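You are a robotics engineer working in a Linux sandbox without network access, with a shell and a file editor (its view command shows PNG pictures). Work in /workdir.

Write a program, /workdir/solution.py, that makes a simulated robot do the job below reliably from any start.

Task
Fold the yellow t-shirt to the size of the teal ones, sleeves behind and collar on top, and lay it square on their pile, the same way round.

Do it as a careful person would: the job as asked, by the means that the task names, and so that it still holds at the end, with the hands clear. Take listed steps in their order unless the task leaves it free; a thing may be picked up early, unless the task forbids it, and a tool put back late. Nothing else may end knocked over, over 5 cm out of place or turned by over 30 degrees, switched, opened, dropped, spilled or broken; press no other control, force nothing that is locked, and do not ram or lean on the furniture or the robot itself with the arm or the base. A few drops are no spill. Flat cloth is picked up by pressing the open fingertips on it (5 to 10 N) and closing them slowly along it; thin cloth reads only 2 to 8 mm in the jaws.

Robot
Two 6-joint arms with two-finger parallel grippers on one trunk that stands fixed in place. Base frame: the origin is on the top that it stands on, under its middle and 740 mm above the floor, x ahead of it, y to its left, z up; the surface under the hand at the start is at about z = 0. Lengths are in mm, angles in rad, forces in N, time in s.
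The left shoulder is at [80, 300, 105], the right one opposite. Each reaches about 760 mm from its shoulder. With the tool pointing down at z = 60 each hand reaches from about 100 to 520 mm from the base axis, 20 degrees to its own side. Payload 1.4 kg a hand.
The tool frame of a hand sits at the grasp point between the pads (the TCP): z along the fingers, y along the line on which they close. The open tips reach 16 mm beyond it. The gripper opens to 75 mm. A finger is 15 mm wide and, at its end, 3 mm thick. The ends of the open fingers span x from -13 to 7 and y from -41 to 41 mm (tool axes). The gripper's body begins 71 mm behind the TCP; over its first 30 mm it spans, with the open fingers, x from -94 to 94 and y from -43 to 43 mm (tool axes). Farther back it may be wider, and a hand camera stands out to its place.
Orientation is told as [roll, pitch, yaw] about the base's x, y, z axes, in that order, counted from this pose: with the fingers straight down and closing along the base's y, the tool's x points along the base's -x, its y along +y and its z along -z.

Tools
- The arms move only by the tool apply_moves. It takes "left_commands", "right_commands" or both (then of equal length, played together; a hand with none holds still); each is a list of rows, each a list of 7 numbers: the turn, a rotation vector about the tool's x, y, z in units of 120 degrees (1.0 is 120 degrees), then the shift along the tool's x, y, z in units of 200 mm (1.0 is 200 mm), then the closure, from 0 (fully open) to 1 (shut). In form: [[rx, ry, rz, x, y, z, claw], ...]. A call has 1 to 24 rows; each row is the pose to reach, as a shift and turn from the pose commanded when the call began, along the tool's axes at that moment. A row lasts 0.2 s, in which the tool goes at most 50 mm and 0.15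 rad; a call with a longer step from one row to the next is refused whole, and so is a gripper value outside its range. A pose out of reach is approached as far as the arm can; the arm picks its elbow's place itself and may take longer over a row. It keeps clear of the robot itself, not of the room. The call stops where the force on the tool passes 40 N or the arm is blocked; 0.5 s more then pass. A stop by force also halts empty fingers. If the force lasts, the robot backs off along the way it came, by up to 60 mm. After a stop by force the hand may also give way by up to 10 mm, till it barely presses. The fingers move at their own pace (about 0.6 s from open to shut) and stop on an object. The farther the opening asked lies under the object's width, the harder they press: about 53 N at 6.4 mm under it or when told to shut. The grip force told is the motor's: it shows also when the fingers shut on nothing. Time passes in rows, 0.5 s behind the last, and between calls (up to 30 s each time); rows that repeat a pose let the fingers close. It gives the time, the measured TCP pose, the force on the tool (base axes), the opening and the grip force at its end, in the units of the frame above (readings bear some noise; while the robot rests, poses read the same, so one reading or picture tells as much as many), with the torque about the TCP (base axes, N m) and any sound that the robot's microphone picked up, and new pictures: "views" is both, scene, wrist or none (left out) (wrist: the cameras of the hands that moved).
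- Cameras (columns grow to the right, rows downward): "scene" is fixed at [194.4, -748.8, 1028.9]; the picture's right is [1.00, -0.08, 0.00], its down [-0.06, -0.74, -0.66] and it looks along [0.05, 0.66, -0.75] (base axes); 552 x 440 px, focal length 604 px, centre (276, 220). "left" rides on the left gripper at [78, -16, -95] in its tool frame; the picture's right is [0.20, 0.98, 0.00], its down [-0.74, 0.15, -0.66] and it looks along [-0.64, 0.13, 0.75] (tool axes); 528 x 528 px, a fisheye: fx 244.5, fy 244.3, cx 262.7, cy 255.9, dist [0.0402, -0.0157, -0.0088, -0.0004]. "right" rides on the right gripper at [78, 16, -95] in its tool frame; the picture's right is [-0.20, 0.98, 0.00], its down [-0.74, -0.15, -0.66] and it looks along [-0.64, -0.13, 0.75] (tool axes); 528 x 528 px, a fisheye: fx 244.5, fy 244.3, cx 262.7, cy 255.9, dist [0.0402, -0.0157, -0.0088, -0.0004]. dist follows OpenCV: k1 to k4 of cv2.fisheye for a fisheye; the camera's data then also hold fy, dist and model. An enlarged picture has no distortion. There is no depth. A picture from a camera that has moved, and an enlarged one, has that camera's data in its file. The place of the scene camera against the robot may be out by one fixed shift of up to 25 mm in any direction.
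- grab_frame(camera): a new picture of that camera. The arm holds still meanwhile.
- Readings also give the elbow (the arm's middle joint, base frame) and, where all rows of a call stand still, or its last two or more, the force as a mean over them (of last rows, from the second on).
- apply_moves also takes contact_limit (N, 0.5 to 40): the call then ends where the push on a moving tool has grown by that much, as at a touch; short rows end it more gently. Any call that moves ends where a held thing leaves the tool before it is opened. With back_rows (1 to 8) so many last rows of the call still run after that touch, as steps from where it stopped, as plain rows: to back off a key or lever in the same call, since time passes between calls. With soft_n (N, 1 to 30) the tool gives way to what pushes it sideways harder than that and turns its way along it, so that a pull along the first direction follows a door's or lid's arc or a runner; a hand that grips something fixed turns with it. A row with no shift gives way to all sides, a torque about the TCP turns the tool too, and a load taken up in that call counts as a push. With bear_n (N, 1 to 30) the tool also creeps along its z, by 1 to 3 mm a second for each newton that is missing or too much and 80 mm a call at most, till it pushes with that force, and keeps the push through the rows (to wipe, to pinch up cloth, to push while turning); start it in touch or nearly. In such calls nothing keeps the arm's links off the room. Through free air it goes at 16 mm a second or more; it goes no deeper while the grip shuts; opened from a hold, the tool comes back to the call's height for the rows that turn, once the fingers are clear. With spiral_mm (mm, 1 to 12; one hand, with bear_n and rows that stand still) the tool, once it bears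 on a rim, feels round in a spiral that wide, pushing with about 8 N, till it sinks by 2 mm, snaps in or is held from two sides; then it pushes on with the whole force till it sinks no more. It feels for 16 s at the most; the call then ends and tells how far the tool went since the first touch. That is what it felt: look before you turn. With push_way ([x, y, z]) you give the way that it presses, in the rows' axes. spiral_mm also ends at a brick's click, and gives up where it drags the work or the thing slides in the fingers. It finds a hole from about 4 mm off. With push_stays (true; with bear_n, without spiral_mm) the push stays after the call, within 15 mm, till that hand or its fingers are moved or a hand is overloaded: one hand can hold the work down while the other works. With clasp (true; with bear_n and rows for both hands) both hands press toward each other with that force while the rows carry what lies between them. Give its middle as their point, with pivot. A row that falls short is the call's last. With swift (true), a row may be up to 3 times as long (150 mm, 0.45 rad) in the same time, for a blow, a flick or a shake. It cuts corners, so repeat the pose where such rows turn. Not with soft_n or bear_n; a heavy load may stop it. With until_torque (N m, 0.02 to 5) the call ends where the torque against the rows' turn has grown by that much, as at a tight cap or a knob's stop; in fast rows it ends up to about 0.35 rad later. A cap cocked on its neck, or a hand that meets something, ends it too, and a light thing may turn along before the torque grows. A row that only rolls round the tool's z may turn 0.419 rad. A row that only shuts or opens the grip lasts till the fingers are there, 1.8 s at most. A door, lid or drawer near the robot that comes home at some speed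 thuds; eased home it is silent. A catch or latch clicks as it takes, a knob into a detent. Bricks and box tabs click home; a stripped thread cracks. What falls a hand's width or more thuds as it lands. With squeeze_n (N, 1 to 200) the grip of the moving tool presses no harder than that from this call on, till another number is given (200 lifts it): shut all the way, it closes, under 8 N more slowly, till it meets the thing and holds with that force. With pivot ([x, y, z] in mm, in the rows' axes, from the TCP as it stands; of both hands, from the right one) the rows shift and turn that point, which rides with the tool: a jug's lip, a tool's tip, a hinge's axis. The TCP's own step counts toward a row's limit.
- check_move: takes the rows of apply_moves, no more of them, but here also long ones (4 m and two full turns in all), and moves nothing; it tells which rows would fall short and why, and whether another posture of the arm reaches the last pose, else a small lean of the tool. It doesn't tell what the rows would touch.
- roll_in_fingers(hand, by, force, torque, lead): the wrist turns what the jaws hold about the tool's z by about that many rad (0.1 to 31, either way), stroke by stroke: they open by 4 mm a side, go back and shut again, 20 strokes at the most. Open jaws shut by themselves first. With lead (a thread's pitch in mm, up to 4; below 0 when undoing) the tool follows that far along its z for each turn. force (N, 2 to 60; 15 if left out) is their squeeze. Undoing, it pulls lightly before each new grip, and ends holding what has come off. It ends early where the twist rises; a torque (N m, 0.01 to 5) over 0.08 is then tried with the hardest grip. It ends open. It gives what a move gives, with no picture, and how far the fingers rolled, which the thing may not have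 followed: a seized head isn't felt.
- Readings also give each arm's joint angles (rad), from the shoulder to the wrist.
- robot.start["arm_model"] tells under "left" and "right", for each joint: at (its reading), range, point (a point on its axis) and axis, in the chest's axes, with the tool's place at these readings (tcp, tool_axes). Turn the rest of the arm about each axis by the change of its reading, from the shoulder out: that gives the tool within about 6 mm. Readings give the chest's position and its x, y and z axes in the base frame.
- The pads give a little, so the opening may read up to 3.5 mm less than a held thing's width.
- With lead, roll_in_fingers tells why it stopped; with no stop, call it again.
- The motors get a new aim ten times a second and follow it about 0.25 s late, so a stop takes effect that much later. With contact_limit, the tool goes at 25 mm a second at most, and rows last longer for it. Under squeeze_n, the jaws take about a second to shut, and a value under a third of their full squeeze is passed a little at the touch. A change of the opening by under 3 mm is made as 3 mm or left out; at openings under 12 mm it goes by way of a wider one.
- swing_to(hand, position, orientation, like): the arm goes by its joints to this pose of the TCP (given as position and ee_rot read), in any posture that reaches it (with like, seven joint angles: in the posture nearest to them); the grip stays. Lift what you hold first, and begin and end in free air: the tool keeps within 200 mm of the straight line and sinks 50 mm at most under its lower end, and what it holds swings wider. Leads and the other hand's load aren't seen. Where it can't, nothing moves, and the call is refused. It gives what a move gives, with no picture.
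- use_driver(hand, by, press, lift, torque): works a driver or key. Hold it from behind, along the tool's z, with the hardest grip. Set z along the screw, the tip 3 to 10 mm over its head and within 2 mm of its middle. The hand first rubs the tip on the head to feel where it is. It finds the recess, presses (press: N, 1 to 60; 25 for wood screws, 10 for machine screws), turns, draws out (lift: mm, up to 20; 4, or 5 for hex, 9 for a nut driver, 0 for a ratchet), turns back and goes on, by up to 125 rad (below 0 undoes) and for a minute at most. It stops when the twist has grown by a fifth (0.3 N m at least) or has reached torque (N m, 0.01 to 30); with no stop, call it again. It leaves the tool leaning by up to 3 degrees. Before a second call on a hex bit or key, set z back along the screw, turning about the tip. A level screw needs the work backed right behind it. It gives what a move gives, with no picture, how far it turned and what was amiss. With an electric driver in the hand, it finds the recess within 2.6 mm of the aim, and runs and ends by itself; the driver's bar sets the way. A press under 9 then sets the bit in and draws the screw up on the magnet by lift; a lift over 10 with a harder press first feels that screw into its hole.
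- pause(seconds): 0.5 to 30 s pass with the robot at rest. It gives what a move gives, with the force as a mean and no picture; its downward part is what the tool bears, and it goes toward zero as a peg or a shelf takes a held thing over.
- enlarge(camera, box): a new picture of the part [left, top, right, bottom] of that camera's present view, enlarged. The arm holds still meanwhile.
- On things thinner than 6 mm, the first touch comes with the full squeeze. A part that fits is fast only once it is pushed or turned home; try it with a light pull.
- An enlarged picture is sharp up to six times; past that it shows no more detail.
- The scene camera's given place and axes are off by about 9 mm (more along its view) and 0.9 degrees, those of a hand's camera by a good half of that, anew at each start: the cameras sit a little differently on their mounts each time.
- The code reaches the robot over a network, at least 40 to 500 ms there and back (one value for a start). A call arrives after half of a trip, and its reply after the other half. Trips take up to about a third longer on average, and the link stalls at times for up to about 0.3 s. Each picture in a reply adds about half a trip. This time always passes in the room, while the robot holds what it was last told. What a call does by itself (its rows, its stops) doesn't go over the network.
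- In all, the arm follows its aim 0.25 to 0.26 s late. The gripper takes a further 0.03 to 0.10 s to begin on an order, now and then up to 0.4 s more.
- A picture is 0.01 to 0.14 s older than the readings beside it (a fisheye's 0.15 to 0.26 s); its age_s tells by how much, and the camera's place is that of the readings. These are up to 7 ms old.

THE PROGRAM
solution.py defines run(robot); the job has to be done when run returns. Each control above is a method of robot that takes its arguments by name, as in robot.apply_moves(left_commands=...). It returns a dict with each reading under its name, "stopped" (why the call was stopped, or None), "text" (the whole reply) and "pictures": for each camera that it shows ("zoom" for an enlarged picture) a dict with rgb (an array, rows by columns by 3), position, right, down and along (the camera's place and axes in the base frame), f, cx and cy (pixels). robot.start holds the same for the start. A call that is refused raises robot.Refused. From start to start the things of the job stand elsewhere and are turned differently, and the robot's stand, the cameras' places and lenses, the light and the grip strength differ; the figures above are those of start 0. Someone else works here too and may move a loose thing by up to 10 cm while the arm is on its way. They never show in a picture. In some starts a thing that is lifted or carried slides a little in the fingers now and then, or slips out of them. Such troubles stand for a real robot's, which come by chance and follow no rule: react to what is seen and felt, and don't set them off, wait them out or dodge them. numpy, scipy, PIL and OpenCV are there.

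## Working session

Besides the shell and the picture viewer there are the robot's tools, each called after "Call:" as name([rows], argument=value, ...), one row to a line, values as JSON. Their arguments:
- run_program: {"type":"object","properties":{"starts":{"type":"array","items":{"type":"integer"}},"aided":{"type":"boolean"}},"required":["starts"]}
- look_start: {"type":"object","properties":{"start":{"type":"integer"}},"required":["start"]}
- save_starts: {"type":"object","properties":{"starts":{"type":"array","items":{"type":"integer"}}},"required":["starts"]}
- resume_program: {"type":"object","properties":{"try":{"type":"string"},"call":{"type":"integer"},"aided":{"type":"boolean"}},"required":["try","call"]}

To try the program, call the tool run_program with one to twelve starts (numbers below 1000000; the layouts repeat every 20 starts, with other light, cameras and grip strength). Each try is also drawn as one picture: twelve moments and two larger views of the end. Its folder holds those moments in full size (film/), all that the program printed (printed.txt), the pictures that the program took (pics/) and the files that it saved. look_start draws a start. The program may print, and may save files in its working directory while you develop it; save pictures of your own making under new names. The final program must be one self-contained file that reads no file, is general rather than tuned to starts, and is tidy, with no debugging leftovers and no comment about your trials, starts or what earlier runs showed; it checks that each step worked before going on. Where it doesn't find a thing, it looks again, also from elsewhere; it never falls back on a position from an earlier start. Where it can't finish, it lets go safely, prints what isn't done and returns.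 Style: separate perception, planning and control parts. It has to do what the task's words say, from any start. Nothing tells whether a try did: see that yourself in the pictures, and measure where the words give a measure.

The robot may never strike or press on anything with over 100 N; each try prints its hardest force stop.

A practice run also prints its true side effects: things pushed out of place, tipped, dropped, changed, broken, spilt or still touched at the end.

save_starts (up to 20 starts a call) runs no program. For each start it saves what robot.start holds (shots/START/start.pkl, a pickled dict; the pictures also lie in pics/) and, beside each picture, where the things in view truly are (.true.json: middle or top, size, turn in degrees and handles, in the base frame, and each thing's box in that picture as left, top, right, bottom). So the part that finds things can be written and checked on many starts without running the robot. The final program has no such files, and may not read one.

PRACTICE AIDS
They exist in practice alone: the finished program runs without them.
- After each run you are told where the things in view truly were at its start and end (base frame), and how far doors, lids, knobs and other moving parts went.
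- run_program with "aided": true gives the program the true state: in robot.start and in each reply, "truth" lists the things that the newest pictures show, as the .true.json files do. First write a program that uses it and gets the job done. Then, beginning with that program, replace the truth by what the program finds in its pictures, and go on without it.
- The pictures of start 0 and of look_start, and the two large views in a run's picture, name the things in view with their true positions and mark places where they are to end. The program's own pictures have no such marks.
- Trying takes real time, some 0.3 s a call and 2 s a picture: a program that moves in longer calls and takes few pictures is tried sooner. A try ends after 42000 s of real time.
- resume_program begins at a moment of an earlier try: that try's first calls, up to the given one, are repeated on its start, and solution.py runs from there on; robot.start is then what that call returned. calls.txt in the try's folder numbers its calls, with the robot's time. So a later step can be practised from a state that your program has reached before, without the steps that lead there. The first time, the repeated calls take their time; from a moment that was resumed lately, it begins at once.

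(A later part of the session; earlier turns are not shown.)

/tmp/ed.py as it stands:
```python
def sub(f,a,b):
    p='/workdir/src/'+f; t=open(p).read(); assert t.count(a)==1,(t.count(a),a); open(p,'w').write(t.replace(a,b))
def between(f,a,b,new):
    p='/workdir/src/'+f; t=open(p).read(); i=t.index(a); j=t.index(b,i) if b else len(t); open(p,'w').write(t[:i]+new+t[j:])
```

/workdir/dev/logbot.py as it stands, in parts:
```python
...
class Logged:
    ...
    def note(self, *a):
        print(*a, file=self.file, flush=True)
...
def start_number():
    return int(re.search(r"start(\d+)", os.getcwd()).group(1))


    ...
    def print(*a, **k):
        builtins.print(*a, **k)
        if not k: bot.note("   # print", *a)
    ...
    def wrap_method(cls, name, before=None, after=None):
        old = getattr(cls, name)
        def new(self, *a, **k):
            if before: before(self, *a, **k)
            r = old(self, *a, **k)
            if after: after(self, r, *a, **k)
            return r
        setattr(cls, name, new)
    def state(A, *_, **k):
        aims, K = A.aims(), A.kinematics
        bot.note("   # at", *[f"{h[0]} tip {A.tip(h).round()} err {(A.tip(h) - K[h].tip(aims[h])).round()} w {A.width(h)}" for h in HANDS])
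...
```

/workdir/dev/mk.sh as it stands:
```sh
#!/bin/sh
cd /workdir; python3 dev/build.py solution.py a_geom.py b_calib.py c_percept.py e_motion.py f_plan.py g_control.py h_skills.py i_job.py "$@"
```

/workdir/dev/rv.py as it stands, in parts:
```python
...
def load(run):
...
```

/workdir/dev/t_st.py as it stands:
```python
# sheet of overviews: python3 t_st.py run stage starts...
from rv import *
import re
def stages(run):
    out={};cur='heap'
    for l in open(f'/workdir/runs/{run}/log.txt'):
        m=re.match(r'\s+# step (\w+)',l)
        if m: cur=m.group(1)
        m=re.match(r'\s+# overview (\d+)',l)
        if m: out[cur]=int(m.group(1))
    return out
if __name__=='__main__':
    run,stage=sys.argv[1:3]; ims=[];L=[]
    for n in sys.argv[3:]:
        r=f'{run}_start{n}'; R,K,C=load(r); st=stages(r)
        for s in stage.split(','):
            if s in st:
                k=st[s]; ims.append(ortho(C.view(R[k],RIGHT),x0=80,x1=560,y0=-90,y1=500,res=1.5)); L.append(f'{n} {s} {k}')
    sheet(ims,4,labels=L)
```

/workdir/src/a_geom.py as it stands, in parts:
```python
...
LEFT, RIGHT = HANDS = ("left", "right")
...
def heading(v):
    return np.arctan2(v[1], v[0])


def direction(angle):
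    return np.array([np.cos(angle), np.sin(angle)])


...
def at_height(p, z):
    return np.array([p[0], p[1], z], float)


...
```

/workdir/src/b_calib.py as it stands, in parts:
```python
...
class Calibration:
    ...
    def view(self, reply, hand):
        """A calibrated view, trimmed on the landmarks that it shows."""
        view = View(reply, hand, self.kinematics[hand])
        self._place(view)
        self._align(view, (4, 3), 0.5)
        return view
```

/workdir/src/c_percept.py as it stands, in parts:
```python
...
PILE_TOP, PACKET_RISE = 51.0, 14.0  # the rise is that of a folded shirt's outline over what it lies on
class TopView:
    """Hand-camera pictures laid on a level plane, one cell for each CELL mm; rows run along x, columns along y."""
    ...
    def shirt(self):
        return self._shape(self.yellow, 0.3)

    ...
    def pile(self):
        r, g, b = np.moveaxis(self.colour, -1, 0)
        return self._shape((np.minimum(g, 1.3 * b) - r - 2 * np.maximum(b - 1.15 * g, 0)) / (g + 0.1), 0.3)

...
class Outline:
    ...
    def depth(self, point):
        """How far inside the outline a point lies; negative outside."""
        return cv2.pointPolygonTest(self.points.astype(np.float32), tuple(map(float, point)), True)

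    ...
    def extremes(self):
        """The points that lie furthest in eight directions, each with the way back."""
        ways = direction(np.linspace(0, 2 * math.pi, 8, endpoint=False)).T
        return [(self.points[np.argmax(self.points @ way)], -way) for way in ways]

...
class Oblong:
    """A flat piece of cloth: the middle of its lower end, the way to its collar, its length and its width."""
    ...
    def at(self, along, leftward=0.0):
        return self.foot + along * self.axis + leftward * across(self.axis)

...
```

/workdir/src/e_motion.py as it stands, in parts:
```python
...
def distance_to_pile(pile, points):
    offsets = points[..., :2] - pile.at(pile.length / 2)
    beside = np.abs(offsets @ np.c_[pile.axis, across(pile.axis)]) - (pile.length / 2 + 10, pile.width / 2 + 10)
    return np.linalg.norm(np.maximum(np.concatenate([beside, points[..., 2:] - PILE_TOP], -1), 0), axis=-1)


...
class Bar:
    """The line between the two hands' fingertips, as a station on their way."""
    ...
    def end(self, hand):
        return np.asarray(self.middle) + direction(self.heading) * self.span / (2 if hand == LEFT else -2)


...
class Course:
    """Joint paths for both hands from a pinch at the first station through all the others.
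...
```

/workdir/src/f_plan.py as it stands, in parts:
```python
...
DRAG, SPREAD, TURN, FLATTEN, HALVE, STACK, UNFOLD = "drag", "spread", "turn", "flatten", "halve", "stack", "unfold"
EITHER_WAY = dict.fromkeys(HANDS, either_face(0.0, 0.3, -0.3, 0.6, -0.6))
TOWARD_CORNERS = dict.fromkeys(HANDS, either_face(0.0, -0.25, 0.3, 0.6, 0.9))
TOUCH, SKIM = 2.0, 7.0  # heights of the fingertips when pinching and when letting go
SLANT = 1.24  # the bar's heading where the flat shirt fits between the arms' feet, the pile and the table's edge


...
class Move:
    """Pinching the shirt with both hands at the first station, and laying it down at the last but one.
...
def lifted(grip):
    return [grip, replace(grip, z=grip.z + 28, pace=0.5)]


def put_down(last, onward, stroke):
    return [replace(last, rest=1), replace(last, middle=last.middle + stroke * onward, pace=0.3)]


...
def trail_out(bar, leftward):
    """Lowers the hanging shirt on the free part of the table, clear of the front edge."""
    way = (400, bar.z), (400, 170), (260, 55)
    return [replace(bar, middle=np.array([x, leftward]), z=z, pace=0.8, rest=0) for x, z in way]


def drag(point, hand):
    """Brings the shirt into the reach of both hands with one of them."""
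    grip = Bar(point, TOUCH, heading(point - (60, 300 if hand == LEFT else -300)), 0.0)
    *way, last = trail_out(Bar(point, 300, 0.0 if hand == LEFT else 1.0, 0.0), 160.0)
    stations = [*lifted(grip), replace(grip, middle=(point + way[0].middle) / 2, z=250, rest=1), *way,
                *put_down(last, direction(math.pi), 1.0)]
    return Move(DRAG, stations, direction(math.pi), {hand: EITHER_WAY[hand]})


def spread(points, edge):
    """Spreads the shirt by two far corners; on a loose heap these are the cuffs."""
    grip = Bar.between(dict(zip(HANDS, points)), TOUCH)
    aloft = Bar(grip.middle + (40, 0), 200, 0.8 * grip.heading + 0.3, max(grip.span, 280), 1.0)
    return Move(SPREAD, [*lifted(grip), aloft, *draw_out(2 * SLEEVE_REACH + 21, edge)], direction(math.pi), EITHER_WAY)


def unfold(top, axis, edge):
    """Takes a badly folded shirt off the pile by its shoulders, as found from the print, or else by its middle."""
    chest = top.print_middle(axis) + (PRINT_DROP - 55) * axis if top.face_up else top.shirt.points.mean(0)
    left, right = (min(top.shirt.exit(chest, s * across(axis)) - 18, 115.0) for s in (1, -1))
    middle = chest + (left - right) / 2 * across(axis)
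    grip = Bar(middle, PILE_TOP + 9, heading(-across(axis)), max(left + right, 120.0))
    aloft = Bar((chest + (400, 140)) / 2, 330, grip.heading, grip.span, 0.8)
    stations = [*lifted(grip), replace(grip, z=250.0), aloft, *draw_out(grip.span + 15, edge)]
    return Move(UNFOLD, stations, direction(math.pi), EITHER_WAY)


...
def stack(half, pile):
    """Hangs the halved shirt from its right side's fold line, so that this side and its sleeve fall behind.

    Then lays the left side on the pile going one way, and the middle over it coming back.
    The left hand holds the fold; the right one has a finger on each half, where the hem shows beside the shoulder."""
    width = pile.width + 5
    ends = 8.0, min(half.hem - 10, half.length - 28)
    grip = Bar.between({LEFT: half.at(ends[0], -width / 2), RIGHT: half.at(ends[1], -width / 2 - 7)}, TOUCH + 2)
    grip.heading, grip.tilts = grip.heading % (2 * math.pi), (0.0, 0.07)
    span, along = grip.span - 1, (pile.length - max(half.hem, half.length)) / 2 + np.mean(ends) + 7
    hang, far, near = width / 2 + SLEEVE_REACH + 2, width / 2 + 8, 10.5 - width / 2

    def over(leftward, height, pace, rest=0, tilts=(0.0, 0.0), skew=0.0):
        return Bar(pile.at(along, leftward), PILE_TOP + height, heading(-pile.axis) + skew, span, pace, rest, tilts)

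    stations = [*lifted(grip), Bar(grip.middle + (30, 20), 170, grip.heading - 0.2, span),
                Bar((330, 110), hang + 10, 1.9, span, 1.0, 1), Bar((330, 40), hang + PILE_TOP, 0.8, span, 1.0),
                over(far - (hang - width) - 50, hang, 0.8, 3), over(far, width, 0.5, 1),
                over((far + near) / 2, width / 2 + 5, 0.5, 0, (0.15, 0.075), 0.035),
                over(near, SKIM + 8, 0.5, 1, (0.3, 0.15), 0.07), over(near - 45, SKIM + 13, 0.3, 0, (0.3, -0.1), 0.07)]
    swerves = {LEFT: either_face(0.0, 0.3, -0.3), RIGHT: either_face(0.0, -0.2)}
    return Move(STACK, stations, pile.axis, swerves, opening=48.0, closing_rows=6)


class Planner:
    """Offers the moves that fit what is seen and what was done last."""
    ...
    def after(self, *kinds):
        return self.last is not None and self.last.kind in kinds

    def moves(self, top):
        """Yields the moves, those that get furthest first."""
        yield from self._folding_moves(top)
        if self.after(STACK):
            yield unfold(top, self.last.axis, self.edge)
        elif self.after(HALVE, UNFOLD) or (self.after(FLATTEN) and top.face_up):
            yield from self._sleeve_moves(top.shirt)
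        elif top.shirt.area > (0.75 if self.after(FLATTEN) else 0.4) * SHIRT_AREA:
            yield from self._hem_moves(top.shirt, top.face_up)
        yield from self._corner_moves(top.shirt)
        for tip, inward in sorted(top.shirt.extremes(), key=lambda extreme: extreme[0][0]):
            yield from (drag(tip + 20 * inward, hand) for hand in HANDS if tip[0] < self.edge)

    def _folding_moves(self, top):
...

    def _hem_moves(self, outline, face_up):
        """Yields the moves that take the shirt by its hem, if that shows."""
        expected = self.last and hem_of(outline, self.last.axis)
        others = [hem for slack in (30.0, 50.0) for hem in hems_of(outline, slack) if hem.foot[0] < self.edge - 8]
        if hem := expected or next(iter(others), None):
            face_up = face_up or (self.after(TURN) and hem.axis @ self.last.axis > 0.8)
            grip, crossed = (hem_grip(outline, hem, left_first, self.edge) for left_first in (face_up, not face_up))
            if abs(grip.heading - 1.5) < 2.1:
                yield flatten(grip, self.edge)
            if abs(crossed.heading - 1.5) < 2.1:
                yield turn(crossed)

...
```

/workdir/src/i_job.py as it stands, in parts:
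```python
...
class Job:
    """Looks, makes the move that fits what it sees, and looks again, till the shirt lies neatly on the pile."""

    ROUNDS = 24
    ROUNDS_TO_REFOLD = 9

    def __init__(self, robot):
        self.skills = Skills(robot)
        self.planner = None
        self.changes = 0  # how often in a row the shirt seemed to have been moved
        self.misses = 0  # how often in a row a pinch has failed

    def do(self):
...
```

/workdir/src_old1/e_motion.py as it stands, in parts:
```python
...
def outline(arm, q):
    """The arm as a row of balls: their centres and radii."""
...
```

```bash
cd /workdir; cp -r src src_old9; python3 - <<'E'
exec(open('/tmp/ed.py').read())
sub('f_plan.py','np.mean(ends) + 7\n','np.mean(ends) + 10\n')
between('f_plan.py','def drag(point, hand):','def spread(','''def drag(point, hand, z=TOUCH):
    """Brings the shirt into the reach of both hands with one of them. From the pile it is lifted straight up."""
    grip = Bar(point, z, heading(point - (60, 300 if hand == LEFT else -300)), 0.0)
    *way, last = trail_out(Bar(point, 300, 0.0 if hand == LEFT else 1.0, 0.0), 160.0)
    aloft = replace(grip, middle=point if z > PILE_TOP else (point + way[0].middle) / 2, z=250, rest=1)
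    stations = [*lifted(grip), aloft, *way, *put_down(last, direction(math.pi), 1.0)]
    return Move(DRAG, stations, direction(math.pi), {hand: EITHER_WAY[hand]})


''')
sub('f_plan.py','''    grip = Bar(middle, PILE_TOP + 9, heading''','''    grip = Bar(middle, ON_PILE, heading''')
sub('f_plan.py','''TOUCH, SKIM = 2.0, 7.0  # heights of the fingertips when pinching and when letting go
''','''TOUCH, SKIM = 2.0, 7.0  # heights of the fingertips when pinching and when letting go
ON_PILE = PILE_TOP + 9  # and when pinching the folded shirt on the pile
''')
sub('f_plan.py','''            yield unfold(top, self.last.axis, self.edge)
        elif''','''            yield from self._unfolding_moves(top)
        elif''')
sub('f_plan.py','''    def _hem_moves(self''','''    def _unfolding_moves(self, top):
        """Yields the moves that take the shirt off the pile, pinching it only where it lies on that."""
        def on_pile(point):
            return distance_to_pile(self.pile, at_height(point, PILE_TOP)) == 0

        move = unfold(top, self.last.axis, self.edge)
        if all(on_pile(move.stations[0].end(hand)) for hand in HANDS):
            yield move
        spots = [self.pile.at(self.pile.length * along, self.pile.width * leftward)
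                 for along in (0.5, 0.25, 0.75) for leftward in (0.0, -0.3, 0.3)]
        spot = max(spots, key=top.shirt.depth)
        if top.shirt.depth(spot) > 20:
            yield from (drag(spot, hand, ON_PILE) for hand in HANDS[::-1])

    def _hem_moves(self''')
sub('i_job.py','ROUNDS = 24\n    ROUNDS_TO_REFOLD = 9','ROUNDS = 40\n    ROUNDS_TO_REFOLD = 12')
E
sed -n 60,221p src/a_geom.py; cat dev/e10.py; cat dev/logbot.py
```

```text
def across(v):
    """The plane vector turned a quarter turn counter-clockwise."""
    v = np.asarray(v, float)
    return np.stack([-v[..., 1], v[..., 0]], -1)


def at_height(p, z):
    return np.array([p[0], p[1], z], float)


def about(axis, angle):
    """Rotation about the coordinate axis 0, 1 or 2."""
    c, s = math.cos(angle), math.sin(angle)
    i, j = (axis + 1) % 3, (axis + 2) % 3
    R = np.eye(3)
    R[i, i], R[i, j], R[j, i], R[j, j] = c, -s, s, c
    return R


def turned(rotvec):
    return Rotation.from_rotvec(rotvec).as_matrix()


def to_rpy(R):
    return Rotation.from_matrix(R @ DOWN).as_euler("xyz")


def attitude(yaw, lean):
    """Tool axes: turned by yaw about the vertical, then leaned so the fingers point along the plane vector lean."""
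    yaw, lean = np.asarray(yaw, float), np.asarray(lean, float)
    shape = np.broadcast_shapes(yaw.shape, lean.shape[:-1])
    yaw, lean = np.broadcast_to(yaw, shape).ravel(), np.broadcast_to(lean, shape + (2,)).reshape(-1, 2)
    zero = np.zeros_like(yaw)
    R = turned(np.c_[lean[:, 1], -lean[:, 0], zero]) @ turned(np.c_[zero, zero, yaw]) @ DOWN
    return R.reshape(shape + (3, 3))


def yaw_and_lean(R):
    lean = unit(R[:2, 2]) * math.acos(np.clip(-R[2, 2], -1, 1))
    upright = turned([-lean[1], lean[0], 0.0]) @ R @ DOWN
    return heading(upright[:2, 0]), lean


class Kinematics:
    """Closed-form model of one arm, with its measures taken from the robot's own arm model.

    As built it is the model behind the readings; amended with calibrated errors it tells where the arm truly is."""

    JOINT_STIFFNESS = np.array([80.0, 80.0, 80.0, 10.0, 10.0, 10.0])  # N m / rad
    FLEX = np.radians([0.0, -0.18, 0.27, 0.68, 0.18, 0.72])  # unread bending for each N m of the arm's weight
    SLACK = np.radians([0.0, 0.5, -0.58, 0.64, 0.12, 0.0])  # unread play, taken up by that weight
    SHOULDER_SETBACK = 8.8

    def __init__(self, model, chest):
        points = np.array(model["point"])[JOINTS] + chest
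        at = np.array(model["at"])[JOINTS]
        tool = np.array(model["tool_axes"]).T
        self.limits = np.array(model["range"])[JOINTS]
        self.side = -math.copysign(1.0, model["axis"][0][2])
        self.foot, self.tilt = at_height(points[0], 0.0), np.eye(3)
        self.shoulder_r = np.linalg.norm(points[1, :2] - points[0, :2])
        self.shoulder_z = points[1, 2]
        self.upper = np.linalg.norm(points[2] - points[1])
        fore = points[3] - points[2]
        self.fore = np.linalg.norm(fore)
        self.fore_bend = math.atan2(np.linalg.norm(fore[:2]), fore[2]) - at[1] - at[2]
        self.neck = (points[4] - points[3]) @ tool[:, 2]
        self.hand = tool.T @ (np.array(model["tcp"]) + chest - points[3] - self.neck * tool[:, 2])
        self.hand[1] = 0.0
        self.offset = np.zeros(6)  # true joint angles less their readings
        self.nominal = copy.copy(self)

    def amend(self, errors):
        """errors: six joint offsets, the foot's shift, and its tilt about x and y."""
        self.offset = errors[:6]
        self.foot = self.nominal.foot + errors[6:9]
        self.tilt = about(0, errors[9]) @ about(1, errors[10])
        self.shoulder_r = self.nominal.shoulder_r - self.SHOULDER_SETBACK

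    @property
    def base(self):
        return self.foot[:2]

    def chain(self, q):
        """Shoulder, elbow, forearm's end, wrist centre, TCP and the tool's axes."""
        turn = self.tilt @ about(2, -self.side * q[0])
        out, up = turn[:, 0], turn[:, 2]
        shoulder = self.foot + self.shoulder_z * up + self.shoulder_r * out
        elbow = shoulder + self.upper * (math.sin(q[1]) * out + math.cos(q[1]) * up)
        slope = q[1] + q[2] + self.fore_bend
        knuckle = elbow + self.fore * (math.sin(slope) * out + math.cos(slope) * up)
        frame = turn @ about(1, q[1] + q[2] + q[3] - math.pi)
        wrist = knuckle - self.neck * frame[:, 2]
        R = frame @ about(0, self.side * (q[4] - math.pi / 2)) @ about(2, self.side * q[5]) @ DOWN
        return shoulder, elbow, knuckle, wrist, wrist + R @ self.hand, R

    def forward(self, q):
        return self.chain(q)[4:]

    def tip(self, q):
        p, R = self.forward(q)
        return p + R @ FINGER_TIP

    def sag(self, q):
        """How far the arm's own weight turns each joint without its reading showing it."""
        def energy(angles):
            _, elbow, knuckle, wrist, _, R = self.nominal.chain(angles)
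            return 9.81e-3 * (0.95 * elbow + 0.45 * knuckle + 1.2 * wrist + R @ (7.0, 0.0, 56.0))[2]

        level = energy(q)
        torque = np.array([level - energy(q + 1e-4 * e) for e in np.eye(6)]) / 1e-4
        return self.FLEX * torque + self.SLACK * np.tanh(torque / 0.1)

    def true_angles(self, readings):
        return readings + self.offset + self.sag(readings)

    def aim_for(self, q):
        """The readings, within the joints' ranges, at which the arm truly has these angles."""
        return np.clip(q - self.offset - self.sag(q - self.offset), *(self.limits + (0.015, -0.015)).T)

    def inverse(self, p, R):
        """Joint angles for any array of TCP poses; the elbow stays straight where the pose is too far."""
        w = (np.asarray(p) - R @ self.hand - self.foot) @ self.tilt
        azimuth = np.arctan2(w[..., 1], w[..., 0])
        c, s = np.cos(azimuth)[..., None], np.sin(azimuth)[..., None]
        M = self.tilt.T @ R @ DOWN
        out, side = c * M[..., 0, :] + s * M[..., 1, :], c * M[..., 1, :] - s * M[..., 0, :]
        tilt = np.arcsin(np.clip(-side[..., 2], -1, 1))
        pitch = np.arctan2(out[..., 2], M[..., 2, 2])
        pitch = np.where(pitch > 1.5, pitch - 2 * math.pi, pitch)
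        roll = np.arctan2(side[..., 0], side[..., 1])
        r = np.hypot(w[..., 0], w[..., 1]) + self.neck * np.sin(pitch) - self.shoulder_r
        z = w[..., 2] + self.neck * np.cos(pitch) - self.shoulder_z
        cosine = (r * r + z * z - self.upper ** 2 - self.fore ** 2) / (2 * self.upper * self.fore)
        bend = np.arccos(np.clip(cosine, -1, 1))
        lift = np.arctan2(r, z) - np.arctan2(self.fore * np.sin(bend), self.upper + self.fore * np.cos(bend))
        elbow = bend - self.fore_bend
        return np.stack([-self.side * azimuth, lift, elbow, pitch + math.pi - lift - elbow,
                         self.side * tilt + math.pi / 2, self.side * roll], -1)

    def reach(self, tip, R):
        """Joint angles that put the fingertips there, and how far that is from being easy to reach (0: it is)."""
        p = np.asarray(tip) - R @ FINGER_TIP
        q = self.inverse(p, R)
        low, high = self.limits[:, 0] + 0.06, self.limits[:, 1] - 0.06
        low[1], low[2], high[2] = -0.85, 0.55, 2.7
        read = q - self.offset
        strain = (np.maximum(low - read, 0) + np.maximum(read - high, 0)).sum(-1)
        stretch = np.linalg.norm(p - R @ self.hand - self.foot - self.shoulder_z * UP, axis=-1)
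        strain += np.maximum(stretch - self.upper - self.fore - self.neck, 0) / 100
        camera = p + R @ CAMERA_SPOT
        strain += np.maximum(38 - camera[..., 2], 0) / 100
        return q, strain

    def give(self, q, force):
        """The joints' deflection under a force at the fingertips."""
        tip = self.tip(q)
        jacobian = np.array([self.tip(q + 1e-4 * e) - tip for e in np.eye(6)]) / 1e-4 / 1000
        return jacobian @ force / self.JOINT_STIFFNESS

    def azimuth(self, p):
        return heading((np.asarray(p)[..., :2] - self.base).T)


VARIANTS = {}
DROPS = {90: (SPREAD, 2, RIGHT), 91: (TURN, 1, LEFT), 92: (FLATTEN, 1, LEFT), 93: (STACK, 1, LEFT), 94: (STACK, 2, RIGHT)}
WAIST = {84: 13, 85: -11, 86: 16}


def experiment(bot, wrap_method):
    n = start_number(); state = dict(kind=None, count=0, done=False)
    wrap_method(Job, "approach", after=lambda J, r, top: (state.update(kind=r[0].kind, count=0), bot.note("   # waist", J.planner.waist)))
    def drop(S, course, fault):
        if n in DROPS and not state["done"] and fault.startswith("lost"):
            state["count"] += 1
            if (state["kind"], state["count"]) == DROPS[n][:2]:
                state["done"] = True; hand = DROPS[n][2]; A = S.arms
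                for opening in 25.0, 0.0:
                    A.travel({hand: A.aims()[hand]}, pace=1, opening=opening); A.wait(4)
                A.send()
    wrap_method(Skills, "_check_hold", before=drop)
    if n in WAIST:
        wrap_method(Planner, "__init__", after=lambda P, r, e: setattr(P, "waist", P.waist + WAIST[n]))
    if n in (87, 88):
        old = Planner._folding_moves
        def folding(P, top):
            if P.after(FLATTEN) and not state["done"]: state["done"] = True; return iter(())
            return old(P, top)
        Planner._folding_moves = folding
    if n == 89:
        FORCED.append("it is a test"); old_unfold = unfold
        def by_middle(top, axis, edge):
            top.printed = top.printed[:0]; return old_unfold(top, axis, edge)
        globals()["unfold"] = by_middle
    if n == 95:
        def shifted(J, r):
            if J.planner.after(HALVE) and not state["done"]:
                state["done"] = True; J.planner.pile.foot = J.planner.pile.foot + (30, 50); bot.note("   # pile", J.planner.pile)
        wrap_method(Job, "find_pile", after=shifted)

import os, re, time, pickle, traceback
np.set_printoptions(precision=2, suppress=True, linewidth=200)


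class Logged:
    """Development wrapper: logs every call and keeps the replies."""
    def __init__(self, robot):
        self.robot, self.start, self.Refused = robot, robot.start, robot.Refused
        self.file = open("log.txt", "w"); self.n = 0; self.t0 = time.time(); self.truth = None
        self.keep(robot.start)
    def note(self, *a):
        print(*a, file=self.file, flush=True)
    def keep(self, r):
        if r.get("truth"):
            t = r["truth"]; t = t["things"] if isinstance(t, dict) else t
            self.truth = {**(self.truth or {})}
            for th in t:
                key = th["name"] if "teal" not in th["name"] else "teal%d" % (th["centre"][2] > 30)
                self.truth[key] = th
                if key.startswith("yellow"): self.note("      shirt", {k: v for k, v in th.items() if k not in ("name", "box", "corners")})
        if r.get("pictures"):
            pickle.dump(dict(r), open("r%03d.pkl" % self.n, "wb"))
    def __getattr__(self, name):
        def call(**k):
            t = time.time(); r = getattr(self.robot, name)(**k); self.n += 1
            rows = len(k.get("left_commands") or k.get("right_commands") or [])
            s = f"{self.n} {name} rows {rows} t={r.get('time')} real {time.time()-t:.0f}/{time.time()-self.t0:.0f} "
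            if "left_position" in r:
                for h in HANDS: s += f"| {h[0]} {r[h+'_position']} F{r[h+'_contact_force']} w{r[h+'_gripper_width']} g{r[h+'_grip_force']} "
            extra = [l for l in r["text"].split("\n") if not l.startswith(("left_", "right_", "chest", "time", "left joints", "right joints", "truth"))]
            if name == "check_move": extra = [r["text"][:300]]
            self.note(s, "STOP " + r["stopped"] if r.get("stopped") else "", " | ".join(extra)[:300])
            self.keep(r)
            return r
        return call


def start_number():
    return int(re.search(r"start(\d+)", os.getcwd()).group(1))


plain_run = run
FORCED = []


def run(robot):
    global print
    import builtins
    bot = Logged(robot)
    def print(*a, **k):
        builtins.print(*a, **k)
        if not k: bot.note("   # print", *a)
    globals().update(VARIANTS.get(start_number(), {})); bot.note("   # variant", VARIANTS.get(start_number()))
    def wrap_method(cls, name, before=None, after=None):
        old = getattr(cls, name)
        def new(self, *a, **k):
            if before: before(self, *a, **k)
            r = old(self, *a, **k)
            if after: after(self, r, *a, **k)
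            return r
        setattr(cls, name, new)
    def state(A, *_, **k):
        aims, K = A.aims(), A.kinematics
        bot.note("   # at", *[f"{h[0]} tip {A.tip(h).round()} err {(A.tip(h) - K[h].tip(aims[h])).round()} w {A.width(h)}" for h in HANDS])
    def step(J, r, top):
        move, course = r
        K, st = J.skills.kinematics, move.stations
        bot.note("   # step", move.kind, f"cost {course.cost:.1f} gap {gap_between(*[x.hulls for x in course.holds.values()]):.0f}/{gap_between(*[x.read_hulls for x in course.holds.values()]):.0f}", *[f"{h[0]} {st[0].end(h).round()} swerve {wrap(2 * (yaw_and_lean(K[h].forward(course.paths[h][0])[1])[0] - st[0].heading)) / 2:.2f}" for h in HANDS])
    def seen(J, top):
        bot.note("   # overview", bot.n, "area", round(top.shirt.area), f"print {top.print_share:.2f}", *([flat_of(top, J.planner.last.axis)] if J.planner.last and J.planner.last.kind == FLATTEN else [half_of(top, J.planner.last.axis)] if J.planner.last and J.planner.last.kind == HALVE else []))
    wrap_method(Arms, "send", after=state)
    wrap_method(Job, "approach", after=step)
    wrap_method(Skills, "approach", after=lambda S, r, *a: r and bot.note("   # ruled out", r))
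    wrap_method(Job, "find_shirt", after=seen)
    wrap_method(Job, "find_pile", after=lambda J, r: bot.note("   # pile", J.planner.pile))
    wrap_method(Skills, "calibrate", after=lambda S, r: (bot.note("   # agree", r, S.calibration.table_edge), pickle.dump((S.calibration.errors, S.calibration.table_edge), open("calibration.pkl", "wb"))))
    old_faults = faults_of
    def faults(top, pile):
        found = old_faults(top, pile); bot.note("   # final", bot.n, found)
        if FORCED and not found: return [FORCED.pop()]
        FORCED.clear(); return found
    globals()["faults_of"] = faults
    experiment(bot, wrap_method)
    try:
        plain_run(bot)
        bot.grab_frame(camera="scene")
    except Exception:
        print(traceback.format_exc()[-900:])
    print("sim", bot.n, "calls, real", round(time.time() - bot.t0))
```

```bash
cd /workdir; python3 - <<'E'
exec(open('/tmp/ed.py').read())
between('f_plan.py','    def _unfolding_moves','    def _hem_moves(self','''    def _unfolding_moves(self, top):
        """Yields the move that takes the shirt off the pile with both hands, if it lies on that under both."""
        move = unfold(top, self.last.axis, self.edge)
        if not any(distance_to_pile(self.pile, at_height(move.stations[0].end(hand), 0.0)) for hand in HANDS):
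            yield move

''')
sub('f_plan.py','''        for tip, inward in sorted(top.shirt.extremes(), key=lambda extreme: extreme[0][0]):
            yield from (drag(tip + 20 * inward, hand) for hand in HANDS if tip[0] < self.edge)
''','''        yield from self._dragging_moves(top.shirt)
''')
t=open('/workdir/src/f_plan.py').read()
t+='''
    def _dragging_moves(self, outline):
        """Yields moves that take the shirt with one hand: by its rim on the table, or else where it covers the pile."""
        for tip, inward in sorted(outline.extremes(), key=lambda extreme: extreme[0][0]):
            yield from (drag(tip + 20 * inward, hand) for hand in HANDS if tip[0] < self.edge)
        spot = max((self.pile.at(along * self.pile.length, leftward * self.pile.width)
                    for along in (0.25, 0.5, 0.75) for leftward in (-0.3, 0.0, 0.3)), key=outline.depth)
        yield from (drag(spot, hand, ON_PILE) for hand in (RIGHT, LEFT) if outline.depth(spot) > 20)
'''
open('/workdir/src/f_plan.py','w').write(t)
E
cat > dev/e11.py <<'E'


VARIANTS = {}


def experiment(bot, wrap_method):
    n = start_number(); state = dict(done=False)
    if n == 115:
        def shifted(J, r):
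            if J.planner.after(HALVE) and not state["done"]:
                state["done"] = True; J.planner.pile.foot = J.planner.pile.foot + (30, 50); bot.note("   # pile", J.planner.pile)
        wrap_method(Job, "find_pile", after=shifted)
E
dev/mk.sh dev/logbot.py dev/e11.py; cd dev; cat f7.py | head -30; timeout 500 python3 fake.py 3 f7.py 2>&1 | tail -8 | cut -c1-200; sed -n 1,40p rv.py
```

```text
import importlib, types
sys.path.insert(0,'/workdir/dev')
from t_st import load, stages, TopView as RealTop
R,K,C=load('009_start3'); st=stages('009_start3')
T=lambda k,hands=S.HANDS,**o:RealTop([C.view(R[k],h) for h in hands],**o)
tops={k:T(v,z=0 if k=='heap' else 3,strict=k=='heap') for k,v in st.items()}
pile=T(13,['right'],z=48); final=T(46,['right'],z=65)
S.Calibration.add_fingertips=lambda *a:None
def solve(s,*a): s.table_edge=np.array([510.,0]); return 1
S.Calibration.solve=solve; S.View=lambda *a:None; S.Calibration.view=lambda *a:None
R6,_,C6=load('009_start6'); bad=RealTop([C6.view(R6[stages('009_start6')['half']],h) for h in S.HANDS],z=3)
seq=[tops[k] for k in {66:["heap"],67:["heap"],68:["heap"],69:["heap","spread","turn"],70:["heap","spread","turn","flatten"],71:["heap","spread","turn","flatten","half"]}.get(n,[])+["heap","spread","turn","flatten","half"]*4]
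class Hov: change_since=lambda *a:0
state={'hover':False}
old=S.Skills.hover
def hover(*a): state['hover']=True; return old(*a)
S.Skills.hover=hover
def TV(views,z=0,strict=False):
    if state['hover']: state['hover']=False; return Hov()
    return pile if z==48 else final if z==65 else seq.pop(0)
S.TopView=TV
if len(sys.argv)>3:
    k=int(sys.argv[3]); oldr=Fake.rep; cnt=[0]
    def rep(s):
        r=oldr(s); cnt[0]+=1
        if cnt[0]==k: r['stopped']='test stop'
        return r
    Fake.rep=rep
   # pile Oblong(foot=array([ 414.23, -172.15]), axis=array([-1.  , -0.04]), length=np.float64(212.48511072203522), width=np.float64(170.10957261232315))
238  rows 9 t=721.8 | l [361.4, 264.1, 516.9]  | r [295.8, 71.5, 471.8]    @@ gap 161 pole 145 tipz 458 pile 396 limit 0.00
   # at l tip [376. 262. 508.] err [ 0.  0. -0.] w 3 r tip [301.  84. 458.] err [ 0.  0. -0.] w 3
239  rows 7 t=724.0 | l [383.1, 261.7, 626.8]  | r [319.4, 67.4, 585.2]    @@ gap 153 pole 139 tipz 458 pile 429 limit 0.00
   # at l tip [400. 260. 624.] err [ 0.  0. -0.] w 36.0 r tip [325.  84. 578.] err [ 0.  0. -0.] w 36.0
   # print Not done: the shirt is not folded on the pile, as pop from empty list.
240 grab_frame rows 0 t=724.0 | l [383.1, 261.7, 626.8]  | r [319.4, 67.4, 585.2] 
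   # print sim 240 calls, real 77
"""helpers to load a run's views"""
import pickle,glob,sys,os
exec(''.join(open('/workdir/src/'+f).read() for f in('a_geom.py','b_calib.py','c_percept.py','e_motion.py','f_plan.py')))
from PIL import Image, ImageDraw
np.set_printoptions(precision=2,suppress=True,linewidth=220)
def load(run):
    d='/workdir/runs/'+run
    R={int(f[-7:-4]):pickle.load(open(f,'rb')) for f in sorted(glob.glob(d+'/r???.pkl'))}
    st=R[0]; K={h:Kinematics(st['arm_model'][h],np.array(st['chest position'])) for h in HANDS}
    C=Calibration(K)
    for f in ('/cal2.pkl','/calibration.pkl'):
        if os.path.exists(d+f):
            e,edge=pickle.load(open(d+f,'rb'))
            if len(e[LEFT])==17: C._adopt(e); C.table_edge=edge; break
    return R,K,C
def ortho(v,x0=20,x1=560,y0=-130,y1=500,res=1.5,z=0):
    X,Y=np.meshgrid(np.arange(x1,x0,-res),np.arange(y1,y0,-res),indexing='ij')
    uv=v.project(np.dstack([X,Y,0*X+z])).astype(np.float32)
    return cv2.remap(v.rgb,uv[...,0],uv[...,1],cv2.INTER_CUBIC)
def overviews(R):
    return [k for k,r in R.items() if 'left_joint angles' in r and 'left' in r['pictures'] and 'right' in r['pictures'] and r['right_position'][2]>440 and r['left_position'][2]>490 and abs(r['left_joint angles'][0]+.25)<.1 and r['right_joint angles'][0]>.7]
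def sheet(ims,cols,out='/tmp/v.png',labels=None):
    h=max(i.shape[0] for i in ims); w=max(i.shape[1] for i in ims)
    M=np.zeros((h*((len(ims)+cols-1)//cols),w*cols,3),np.uint8)
    for k,i in enumerate(ims):
        i=np.ascontiguousarray(i)
        if labels: cv2.putText(i,str(labels[k]),(4,14),cv2.FONT_HERSHEY_SIMPLEX,0.45,(255,0,255),1)
        M[k//cols*h:k//cols*h+i.shape[0],k%cols*w:k%cols*w+i.shape[1]]=i
    Image.fromarray(M).save(out)
def show(T,box=(20,560,-130,500),zoom=1,lines=(),dots=()):
    im=np.clip(T.colour*190,0,255).astype(np.uint8); im=np.ascontiguousarray(cv2.resize(im,None,fx=zoom,fy=zoom,interpolation=cv2.INTER_CUBIC))
    px=lambda p:(((np.asarray(p)[...,:2]-T.CORNER)/T.CELL+.5)*zoom-.5)[...,::-1]
    for l in lines: cv2.polylines(im,[(px(l)*16).round().astype(np.int32)],True,(255,0,0),1,cv2.LINE_AA,4)
    for d in dots: cv2.circle(im,tuple(px(d).round().astype(int).tolist()),3,(0,0,255),-1)
    a,b=px([box[0],box[2]]).astype(int),px([box[1],box[3]]).astype(int)
    return im[max(a[1],0):b[1],max(a[0],0):b[0]][::-1,::-1]
```

```bash
cd /workdir/dev; grep -E "# (step|final|print)" log.txt /tmp/log.txt 2>/dev/null | cut -c1-150 | head -24; cat > t_drag.py <<'E'
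from rv import *
import re
r='017_start95'; R,K,C=load(r); t=open(f'/workdir/runs/{r}/log.txt').read(); k=int(re.findall(r'# final (\d+)',t)[0])
top=TopView([C.view(R[k],RIGHT)],65)
p=re.findall(r'# pile Oblong\(foot=array\(\[(.*?)\]\), axis=array\(\[(.*?)\]\), length=np.float64\((.*?)\), width=np.float64\((.*?)\)',t)[0]
P=Planner(C.table_edge[0]); P.pile=Oblong(np.array(eval(p[0])),np.array(eval(p[1])),float(p[2]),float(p[3]))
P.last=Move(STACK,[],P.pile.axis,{})
for m in P.moves(top):
    try: c=Course(K,m.stations,P.pile,m.swerves); s=f'cost {c.cost:.1f}'
    except OutOfReach as e: s=str(e)
    print(m.kind,[m.stations[0].end(h).round() for h in m.swerves],list(m.swerves),m.stations[0].z,s)
E
python3 t_drag.py
```

```text
spread [array([244., -89.]), array([ 426., -206.])] ['left', 'right'] 2.0 the fingers would come down on the pile
spread [array([412., -93.]), array([ 240., -178.])] ['left', 'right'] 2.0 the fingers would come down on the pile
spread [array([ 240., -178.]), array([ 426., -206.])] ['left', 'right'] 2.0 the fingers would come down on the pile
spread [array([244., -89.]), array([412., -93.])] ['left', 'right'] 2.0 the fingers would come down on the pile
spread [array([412., -93.]), array([ 426., -206.])] ['left', 'right'] 2.0 the fingers would come down on the pile
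spread [array([241., -93.]), array([ 425., -207.])] ['left', 'right'] 2.0 the fingers would come down on the pile
spread [array([241., -93.]), array([ 426., -202.])] ['left', 'right'] 2.0 the fingers would come down on the pile
spread [array([271., -76.]), array([ 425., -207.])] ['left', 'right'] 2.0 the fingers would come down on the pile
spread [array([271., -76.]), array([ 426., -202.])] ['left', 'right'] 2.0 the fingers would come down on the pile
spread [array([241., -93.]), array([ 404., -206.])] ['left', 'right'] 2.0 the fingers would come down on the pile
drag [array([ 245., -181.])] ['left'] 2.0 the fingers would come down on the pile
drag [array([ 245., -181.])] ['right'] 2.0 the fingers would come down on the pile
drag [array([ 240., -172.])] ['left'] 2.0 the fingers would come down on the pile
drag [array([ 240., -172.])] ['right'] 2.0 the fingers would come down on the pile
drag [array([244., -95.])] ['left'] 2.0 the fingers would come down on the pile
drag [array([244., -95.])] ['right'] 2.0 the fingers would come down on the pile
drag [array([271., -80.])] ['left'] 2.0 the fingers would come down on the pile
drag [array([271., -80.])] ['right'] 2.0 the fingers would come down on the pile
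drag [array([ 404., -202.])] ['left'] 2.0 the fingers would come down on the pile
drag [array([ 404., -202.])] ['right'] 2.0 the fingers would come down on the pile
drag [array([407., -94.])] ['left'] 2.0 the fingers would come down on the pile
drag [array([407., -94.])] ['right'] 2.0 the fingers would come down on the pile
drag [array([ 422., -204.])] ['left'] 2.0 the fingers would come down on the pile
drag [array([ 422., -204.])] ['right'] 2.0 the fingers would come down on the pile
drag [array([ 422., -202.])] ['left'] 2.0 the fingers would come down on the pile
drag [array([ 422., -202.])] ['right'] 2.0 the fingers would come down on the pile
drag [array([ 310., -142.])] ['right'] 60.0 cost 0.1
drag [array([ 310., -142.])] ['left'] 60.0 cost 0.3
```

```bash
cd /workdir/dev; timeout 500 python3 fake.py 3 f7.py 2>&1 | grep -E "# (step|final|print)" | cut -c1-150 | head -14
```

```text
   # step spread cost 2.7 gap 37/34 l [360. 262.] swerve 0.30 r [179. 153.] swerve 0.60
   # step turn cost 1.2 gap 44/43 l [467. 317.] swerve 0.00 r [448.  36.] swerve -0.00
   # step flatten cost 4.9 gap 49/47 l [204.  41.] swerve -0.00 r [470.   5.] swerve 0.25
   # step halve cost 0.1 gap 66/63 l [385. 325.] swerve 0.00 r [303.  39.] swerve -0.00
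   # step stack cost 1.4 gap 44/43 l [202. 142.] swerve 0.00 r [370.  83.] swerve 0.00
   # final 58 ["its edges are off the pile's", "its size is not the pile's", 'its collar is out of place']
   # print Folding the shirt again, as its edges are off the pile's and its size is not the pile's and its collar is out of place
   # step unfold cost 1.1 gap 39/37 l [ 241. -106.] swerve 0.00 r [ 247. -267.] swerve -0.00
   # step spread cost 0.7 gap 54/44 l [286. 293.] swerve 0.30 r [217. 130.] swerve -0.00
   # step turn cost 1.2 gap 44/43 l [467. 317.] swerve 0.00 r [448.  36.] swerve -0.00
   # step flatten cost 4.9 gap 49/47 l [204.  41.] swerve -0.00 r [470.   5.] swerve 0.25
   # step halve cost 0.1 gap 66/63 l [385. 325.] swerve 0.00 r [303.  39.] swerve -0.00
   # step stack cost 1.4 gap 44/43 l [202. 142.] swerve 0.00 r [370.  83.] swerve 0.00
   # final 114 ["its edges are off the pile's", "its size is not the pile's", 'its collar is out of place']
```

Call:
run_program(starts=[104,105,106,107,108,109,110,111,115,130,131,150])

```text
start 104: the program ran to its end; ended at 225 s after 64 calls; force stops 0; side effects: none; picture: runs/018_start104/film.png
truly, at the start (base frame, mm): yellow t-shirt middle [261.0, 213.0, 32.0], its own corners (two of the hem, then the upper outer ends) [[265.0, 134.0, 1.0], [257.0, 206.0, 1.0], [359.0, 262.0, 1.0], [184.0, 158.0, 1.0]], the middle of its top edge [283.0, 297.0, 5.0], 20% lying open; folded teal t-shirt middle [335.0, -178.0, 40.0], turned 83.0 degrees; folded teal t-shirt middle [325.0, -174.0, 19.0], turned 81.0 degrees; white board middle [329.0, -182.0, 5.0], turned 82.0 degrees
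truly, at the end (base frame, mm): yellow t-shirt middle [335.0, -180.0, 62.0], its own corners (two of the hem, then the upper outer ends) [[248.0, -164.0, 52.0], [235.0, -121.0, 52.0], [324.0, -204.0, 68.0], [315.0, -155.0, 55.0]], the middle of its top edge [230.0, -149.0, 58.0], 28% lying open
Done.
sim 64 calls, real 3342

start 105: the program ran to its end; ended at 188 s after 53 calls; force stops 0; side effects: none; picture: runs/018_start105/film.png
truly, at the start (base frame, mm): yellow t-shirt middle [279.0, 207.0, 32.0], its own corners (two of the hem, then the upper outer ends) [[275.0, 286.0, 1.0], [283.0, 214.0, 1.0], [181.0, 158.0, 1.0], [356.0, 262.0, 1.0]], the middle of its top edge [257.0, 123.0, 5.0], 20% lying open; folded teal t-shirt middle [334.0, -180.0, 40.0], turned 103.0 degrees; folded teal t-shirt middle [324.0, -192.0, 19.0], turned 101.0 degrees; white board middle [330.0, -185.0, 5.0], turned 102.0 degrees
truly, at the end (base frame, mm): yellow t-shirt middle [339.0, -173.0, 63.0], its own corners (two of the hem, then the upper outer ends) [[240.0, -184.0, 52.0], [231.0, -177.0, 55.0], [329.0, -199.0, 68.0], [325.0, -111.0, 52.0]], the middle of its top edge [236.0, -205.0, 63.0], 26% lying open
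Done.
sim 53 calls, real 2914

start 106: the program ran to its end; ended at 187 s after 51 calls; force stops 0; side effects: none; picture: runs/018_start106/film.png
truly, at the start (base frame, mm): yellow t-shirt middle [279.0, 207.0, 32.0], its own corners (two of the hem, then the upper outer ends) [[275.0, 286.0, 1.0], [283.0, 214.0, 1.0], [181.0, 158.0, 1.0], [356.0, 262.0, 1.0]], the middle of its top edge [257.0, 123.0, 5.0], 20% lying open; folded teal t-shirt middle [310.0, -184.0, 40.0], turned 89.0 degrees; folded teal t-shirt middle [300.0, -186.0, 19.0], turned 87.0 degrees; white board middle [305.0, -189.0, 5.0], turned 88.0 degrees
truly, at the end (base frame, mm): yellow t-shirt middle [317.0, -186.0, 63.0], its own corners (two of the hem, then the upper outer ends) [[231.0, -174.0, 52.0], [215.0, -154.0, 52.0], [289.0, -221.0, 65.0], [309.0, -156.0, 51.0]], the middle of its top edge [214.0, -189.0, 64.0], 28% lying open
Done.
sim 51 calls, real 2990

start 107: the program ran to its end; ended at 178 s after 55 calls; force stops 0; side effects: none; picture: runs/018_start107/film.png
truly, at the start (base frame, mm): yellow t-shirt middle [279.0, 207.0, 32.0], its own corners (two of the hem, then the upper outer ends) [[275.0, 286.0, 1.0], [283.0, 214.0, 1.0], [181.0, 158.0, 1.0], [356.0, 262.0, 1.0]], the middle of its top edge [257.0, 123.0, 5.0], 20% lying open; folded teal t-shirt middle [318.0, -194.0, 40.0], turned 86.0 degrees; folded teal t-shirt middle [308.0, -193.0, 19.0], turned 83.0 degrees; white board middle [312.0, -198.0, 5.0], turned 85.0 degrees
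truly, at the end (base frame, mm): yellow t-shirt middle [318.0, -190.0, 64.0], its own corners (two of the hem, then the upper outer ends) [[230.0, -163.0, 52.0], [216.0, -163.0, 52.0], [314.0, -224.0, 70.0], [321.0, -155.0, 60.0]], the middle of its top edge [215.0, -174.0, 63.0], 26% lying open
Done.
sim 55 calls, real 2884

start 108: the program ran to its end; ended at 201 s after 55 calls; force stops 0; side effects: none; picture: runs/018_start108/film.png
truly, at the start (base frame, mm): yellow t-shirt middle [279.0, 207.0, 32.0], its own corners (two of the hem, then the upper outer ends) [[275.0, 286.0, 1.0], [283.0, 214.0, 1.0], [181.0, 158.0, 1.0], [356.0, 262.0, 1.0]], the middle of its top edge [257.0, 123.0, 5.0], 20% lying open; folded teal t-shirt middle [313.0, -188.0, 40.0], turned 86.0 degrees; folded teal t-shirt middle [303.0, -187.0, 19.0], turned 84.0 degrees; white board middle [308.0, -192.0, 5.0], turned 85.0 degrees
truly, at the end (base frame, mm): yellow t-shirt middle [315.0, -192.0, 63.0], its own corners (two of the hem, then the upper outer ends) [[220.0, -181.0, 52.0], [221.0, -143.0, 52.0], [295.0, -204.0, 70.0], [312.0, -165.0, 56.0]], the middle of its top edge [205.0, -186.0, 65.0], 28% lying open
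Done.
sim 55 calls, real 2975

start 109: the program ran to its end; ended at 178 s after 51 calls; force stops 0; side effects: none; picture: runs/018_start109/film.png
truly, at the start (base frame, mm): yellow t-shirt middle [279.0, 207.0, 32.0], its own corners (two of the hem, then the upper outer ends) [[275.0, 286.0, 1.0], [283.0, 214.0, 1.0], [181.0, 158.0, 1.0], [356.0, 262.0, 1.0]], the middle of its top edge [257.0, 123.0, 5.0], 20% lying open; folded teal t-shirt middle [319.0, -181.0, 40.0], turned 83.0 degrees; folded teal t-shirt middle [309.0, -177.0, 19.0], turned 80.0 degrees; white board middle [314.0, -185.0, 5.0], turned 82.0 degrees
truly, at the end (base frame, mm): yellow t-shirt middle [323.0, -182.0, 64.0], its own corners (two of the hem, then the upper outer ends) [[231.0, -157.0, 52.0], [225.0, -134.0, 55.0], [304.0, -218.0, 69.0], [319.0, -157.0, 62.0]], the middle of its top edge [223.0, -162.0, 62.0], 27% lying open
Done.
sim 51 calls, real 2804

start 110: the program ran to its end; ended at 174 s after 51 calls; force stops 0; side effects: none; picture: runs/018_start110/film.png
truly, at the start (base frame, mm): yellow t-shirt middle [279.0, 207.0, 32.0], its own corners (two of the hem, then the upper outer ends) [[275.0, 286.0, 1.0], [283.0, 214.0, 1.0], [181.0, 158.0, 1.0], [356.0, 262.0, 1.0]], the middle of its top edge [257.0, 123.0, 5.0], 20% lying open; folded teal t-shirt middle [301.0, -189.0, 40.0], turned 77.0 degrees; folded teal t-shirt middle [291.0, -188.0, 19.0], turned 74.0 degrees; white board middle [295.0, -192.0, 5.0], turned 75.0 degrees
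truly, at the end (base frame, mm): yellow t-shirt middle [324.0, -188.0, 63.0], its own corners (two of the hem, then the upper outer ends) [[244.0, -141.0, 52.0], [205.0, -122.0, 52.0], [300.0, -207.0, 66.0], [364.0, -129.0, 58.0]], the middle of its top edge [219.0, -181.0, 61.0], 26% lying open
Done.
sim 51 calls, real 2888

start 111: the program ran to its end; ended at 191 s after 51 calls; force stops 0; side effects: none; picture: runs/018_start111/film.png
truly, at the start (base frame, mm): yellow t-shirt middle [279.0, 207.0, 32.0], its own corners (two of the hem, then the upper outer ends) [[275.0, 286.0, 1.0], [283.0, 214.0, 1.0], [181.0, 158.0, 1.0], [356.0, 262.0, 1.0]], the middle of its top edge [257.0, 123.0, 5.0], 20% lying open; folded teal t-shirt middle [289.0, -180.0, 40.0], turned 79.0 degrees; folded teal t-shirt middle [279.0, -178.0, 19.0], turned 76.0 degrees; white board middle [283.0, -183.0, 5.0], turned 77.0 degrees
truly, at the end (base frame, mm): yellow t-shirt middle [300.0, -179.0, 63.0], its own corners (two of the hem, then the upper outer ends) [[214.0, -136.0, 52.0], [189.0, -124.0, 52.0], [271.0, -195.0, 64.0], [330.0, -109.0, 52.0]], the middle of its top edge [192.0, -175.0, 62.0], 25% lying open
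Done.
sim 51 calls, real 2947

start 115: the program ran to its end; ended at 552 s after 162 calls; force stops 0; side effects: none; picture: runs/018_start115/film.png
truly, at the start (base frame, mm): yellow t-shirt middle [261.0, 213.0, 32.0], its own corners (two of the hem, then the upper outer ends) [[265.0, 134.0, 1.0], [257.0, 206.0, 1.0], [359.0, 262.0, 1.0], [184.0, 158.0, 1.0]], the middle of its top edge [283.0, 297.0, 5.0], 20% lying open; folded teal t-shirt middle [306.0, -192.0, 40.0], turned 86.0 degrees; folded teal t-shirt middle [296.0, -191.0, 19.0], turned 83.0 degrees; white board middle [301.0, -196.0, 5.0], turned 85.0 degrees
truly, at the end (base frame, mm): yellow t-shirt middle [313.0, -196.0, 63.0], its own corners (two of the hem, then the upper outer ends) [[216.0, -188.0, 52.0], [198.0, -143.0, 52.0], [275.0, -224.0, 60.0], [324.0, -162.0, 52.0]], the middle of its top edge [208.0, -192.0, 65.0], 27% lying open
Folding the shirt again, as its edges are off the pile's and its size is not the pile's and it is not square
Looking again, as the left hand caught no cloth
Folding the shirt again, as its edges are off the pile's and its size is not the pile's and it is not square
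Looking again, as the left hand caught no cloth
Folding the shirt again, as its edges are off the pile's and its size is not the pile's and it is not square
Looking again, as the shirt has been moved
Looking again, as the shirt has been moved
Done.
sim 162 calls, real 6798

start 130: the program ran to its end; ended at 168 s after 51 calls; force stops 0; side effects: none; picture: runs/018_start130/film.png
truly, at the start (base frame, mm): yellow t-shirt middle [279.0, 207.0, 32.0], its own corners (two of the hem, then the upper outer ends) [[275.0, 286.0, 1.0], [283.0, 214.0, 1.0], [181.0, 158.0, 1.0], [356.0, 262.0, 1.0]], the middle of its top edge [257.0, 123.0, 5.0], 20% lying open; folded teal t-shirt middle [301.0, -189.0, 40.0], turned 77.0 degrees; folded teal t-shirt middle [291.0, -188.0, 19.0], turned 74.0 degrees; white board middle [295.0, -192.0, 5.0], turned 75.0 degrees
truly, at the end (base frame, mm): yellow t-shirt middle [322.0, -192.0, 63.0], its own corners (two of the hem, then the upper outer ends) [[238.0, -150.0, 52.0], [208.0, -120.0, 55.0], [294.0, -214.0, 66.0], [360.0, -144.0, 57.0]], the middle of its top edge [216.0, -183.0, 62.0], 27% lying open
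Done.
sim 51 calls, real 2814

start 131: the program ran to its end; ended at 176 s after 51 calls; force stops 0; side effects: none; picture: runs/018_start131/film.png
truly, at the start (base frame, mm): yellow t-shirt middle [279.0, 207.0, 32.0], its own corners (two of the hem, then the upper outer ends) [[275.0, 286.0, 1.0], [283.0, 214.0, 1.0], [181.0, 158.0, 1.0], [356.0, 262.0, 1.0]], the middle of its top edge [257.0, 123.0, 5.0], 20% lying open; folded teal t-shirt middle [289.0, -180.0, 40.0], turned 79.0 degrees; folded teal t-shirt middle [279.0, -178.0, 19.0], turned 76.0 degrees; white board middle [283.0, -183.0, 5.0], turned 77.0 degrees
truly, at the end (base frame, mm): yellow t-shirt middle [298.0, -182.0, 64.0], its own corners (two of the hem, then the upper outer ends) [[198.0, -149.0, 52.0], [195.0, -128.0, 52.0], [274.0, -209.0, 60.0], [316.0, -136.0, 56.0]], the middle of its top edge [191.0, -170.0, 63.0], 27% lying open
Done.
sim 51 calls, real 2818

start 150: the program ran to its end; ended at 353 s after 106 calls; force stops 0; side effects: none; picture: runs/018_start150/film.png
truly, at the start (base frame, mm): yellow t-shirt middle [279.0, 207.0, 32.0], its own corners (two of the hem, then the upper outer ends) [[275.0, 286.0, 1.0], [283.0, 214.0, 1.0], [181.0, 158.0, 1.0], [356.0, 262.0, 1.0]], the middle of its top edge [257.0, 123.0, 5.0], 20% lying open; folded teal t-shirt middle [301.0, -189.0, 40.0], turned 77.0 degrees; folded teal t-shirt middle [291.0, -188.0, 19.0], turned 74.0 degrees; white board middle [295.0, -192.0, 5.0], turned 75.0 degrees
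truly, at the end (base frame, mm): yellow t-shirt middle [320.0, -186.0, 63.0], its own corners (two of the hem, then the upper outer ends) [[225.0, -156.0, 52.0], [203.0, -115.0, 52.0], [281.0, -215.0, 65.0], [353.0, -141.0, 54.0]], the middle of its top edge [221.0, -166.0, 62.0], 27% lying open
Folding the shirt again, as its size is not the pile's
Done.
sim 106 calls, real 5103
```

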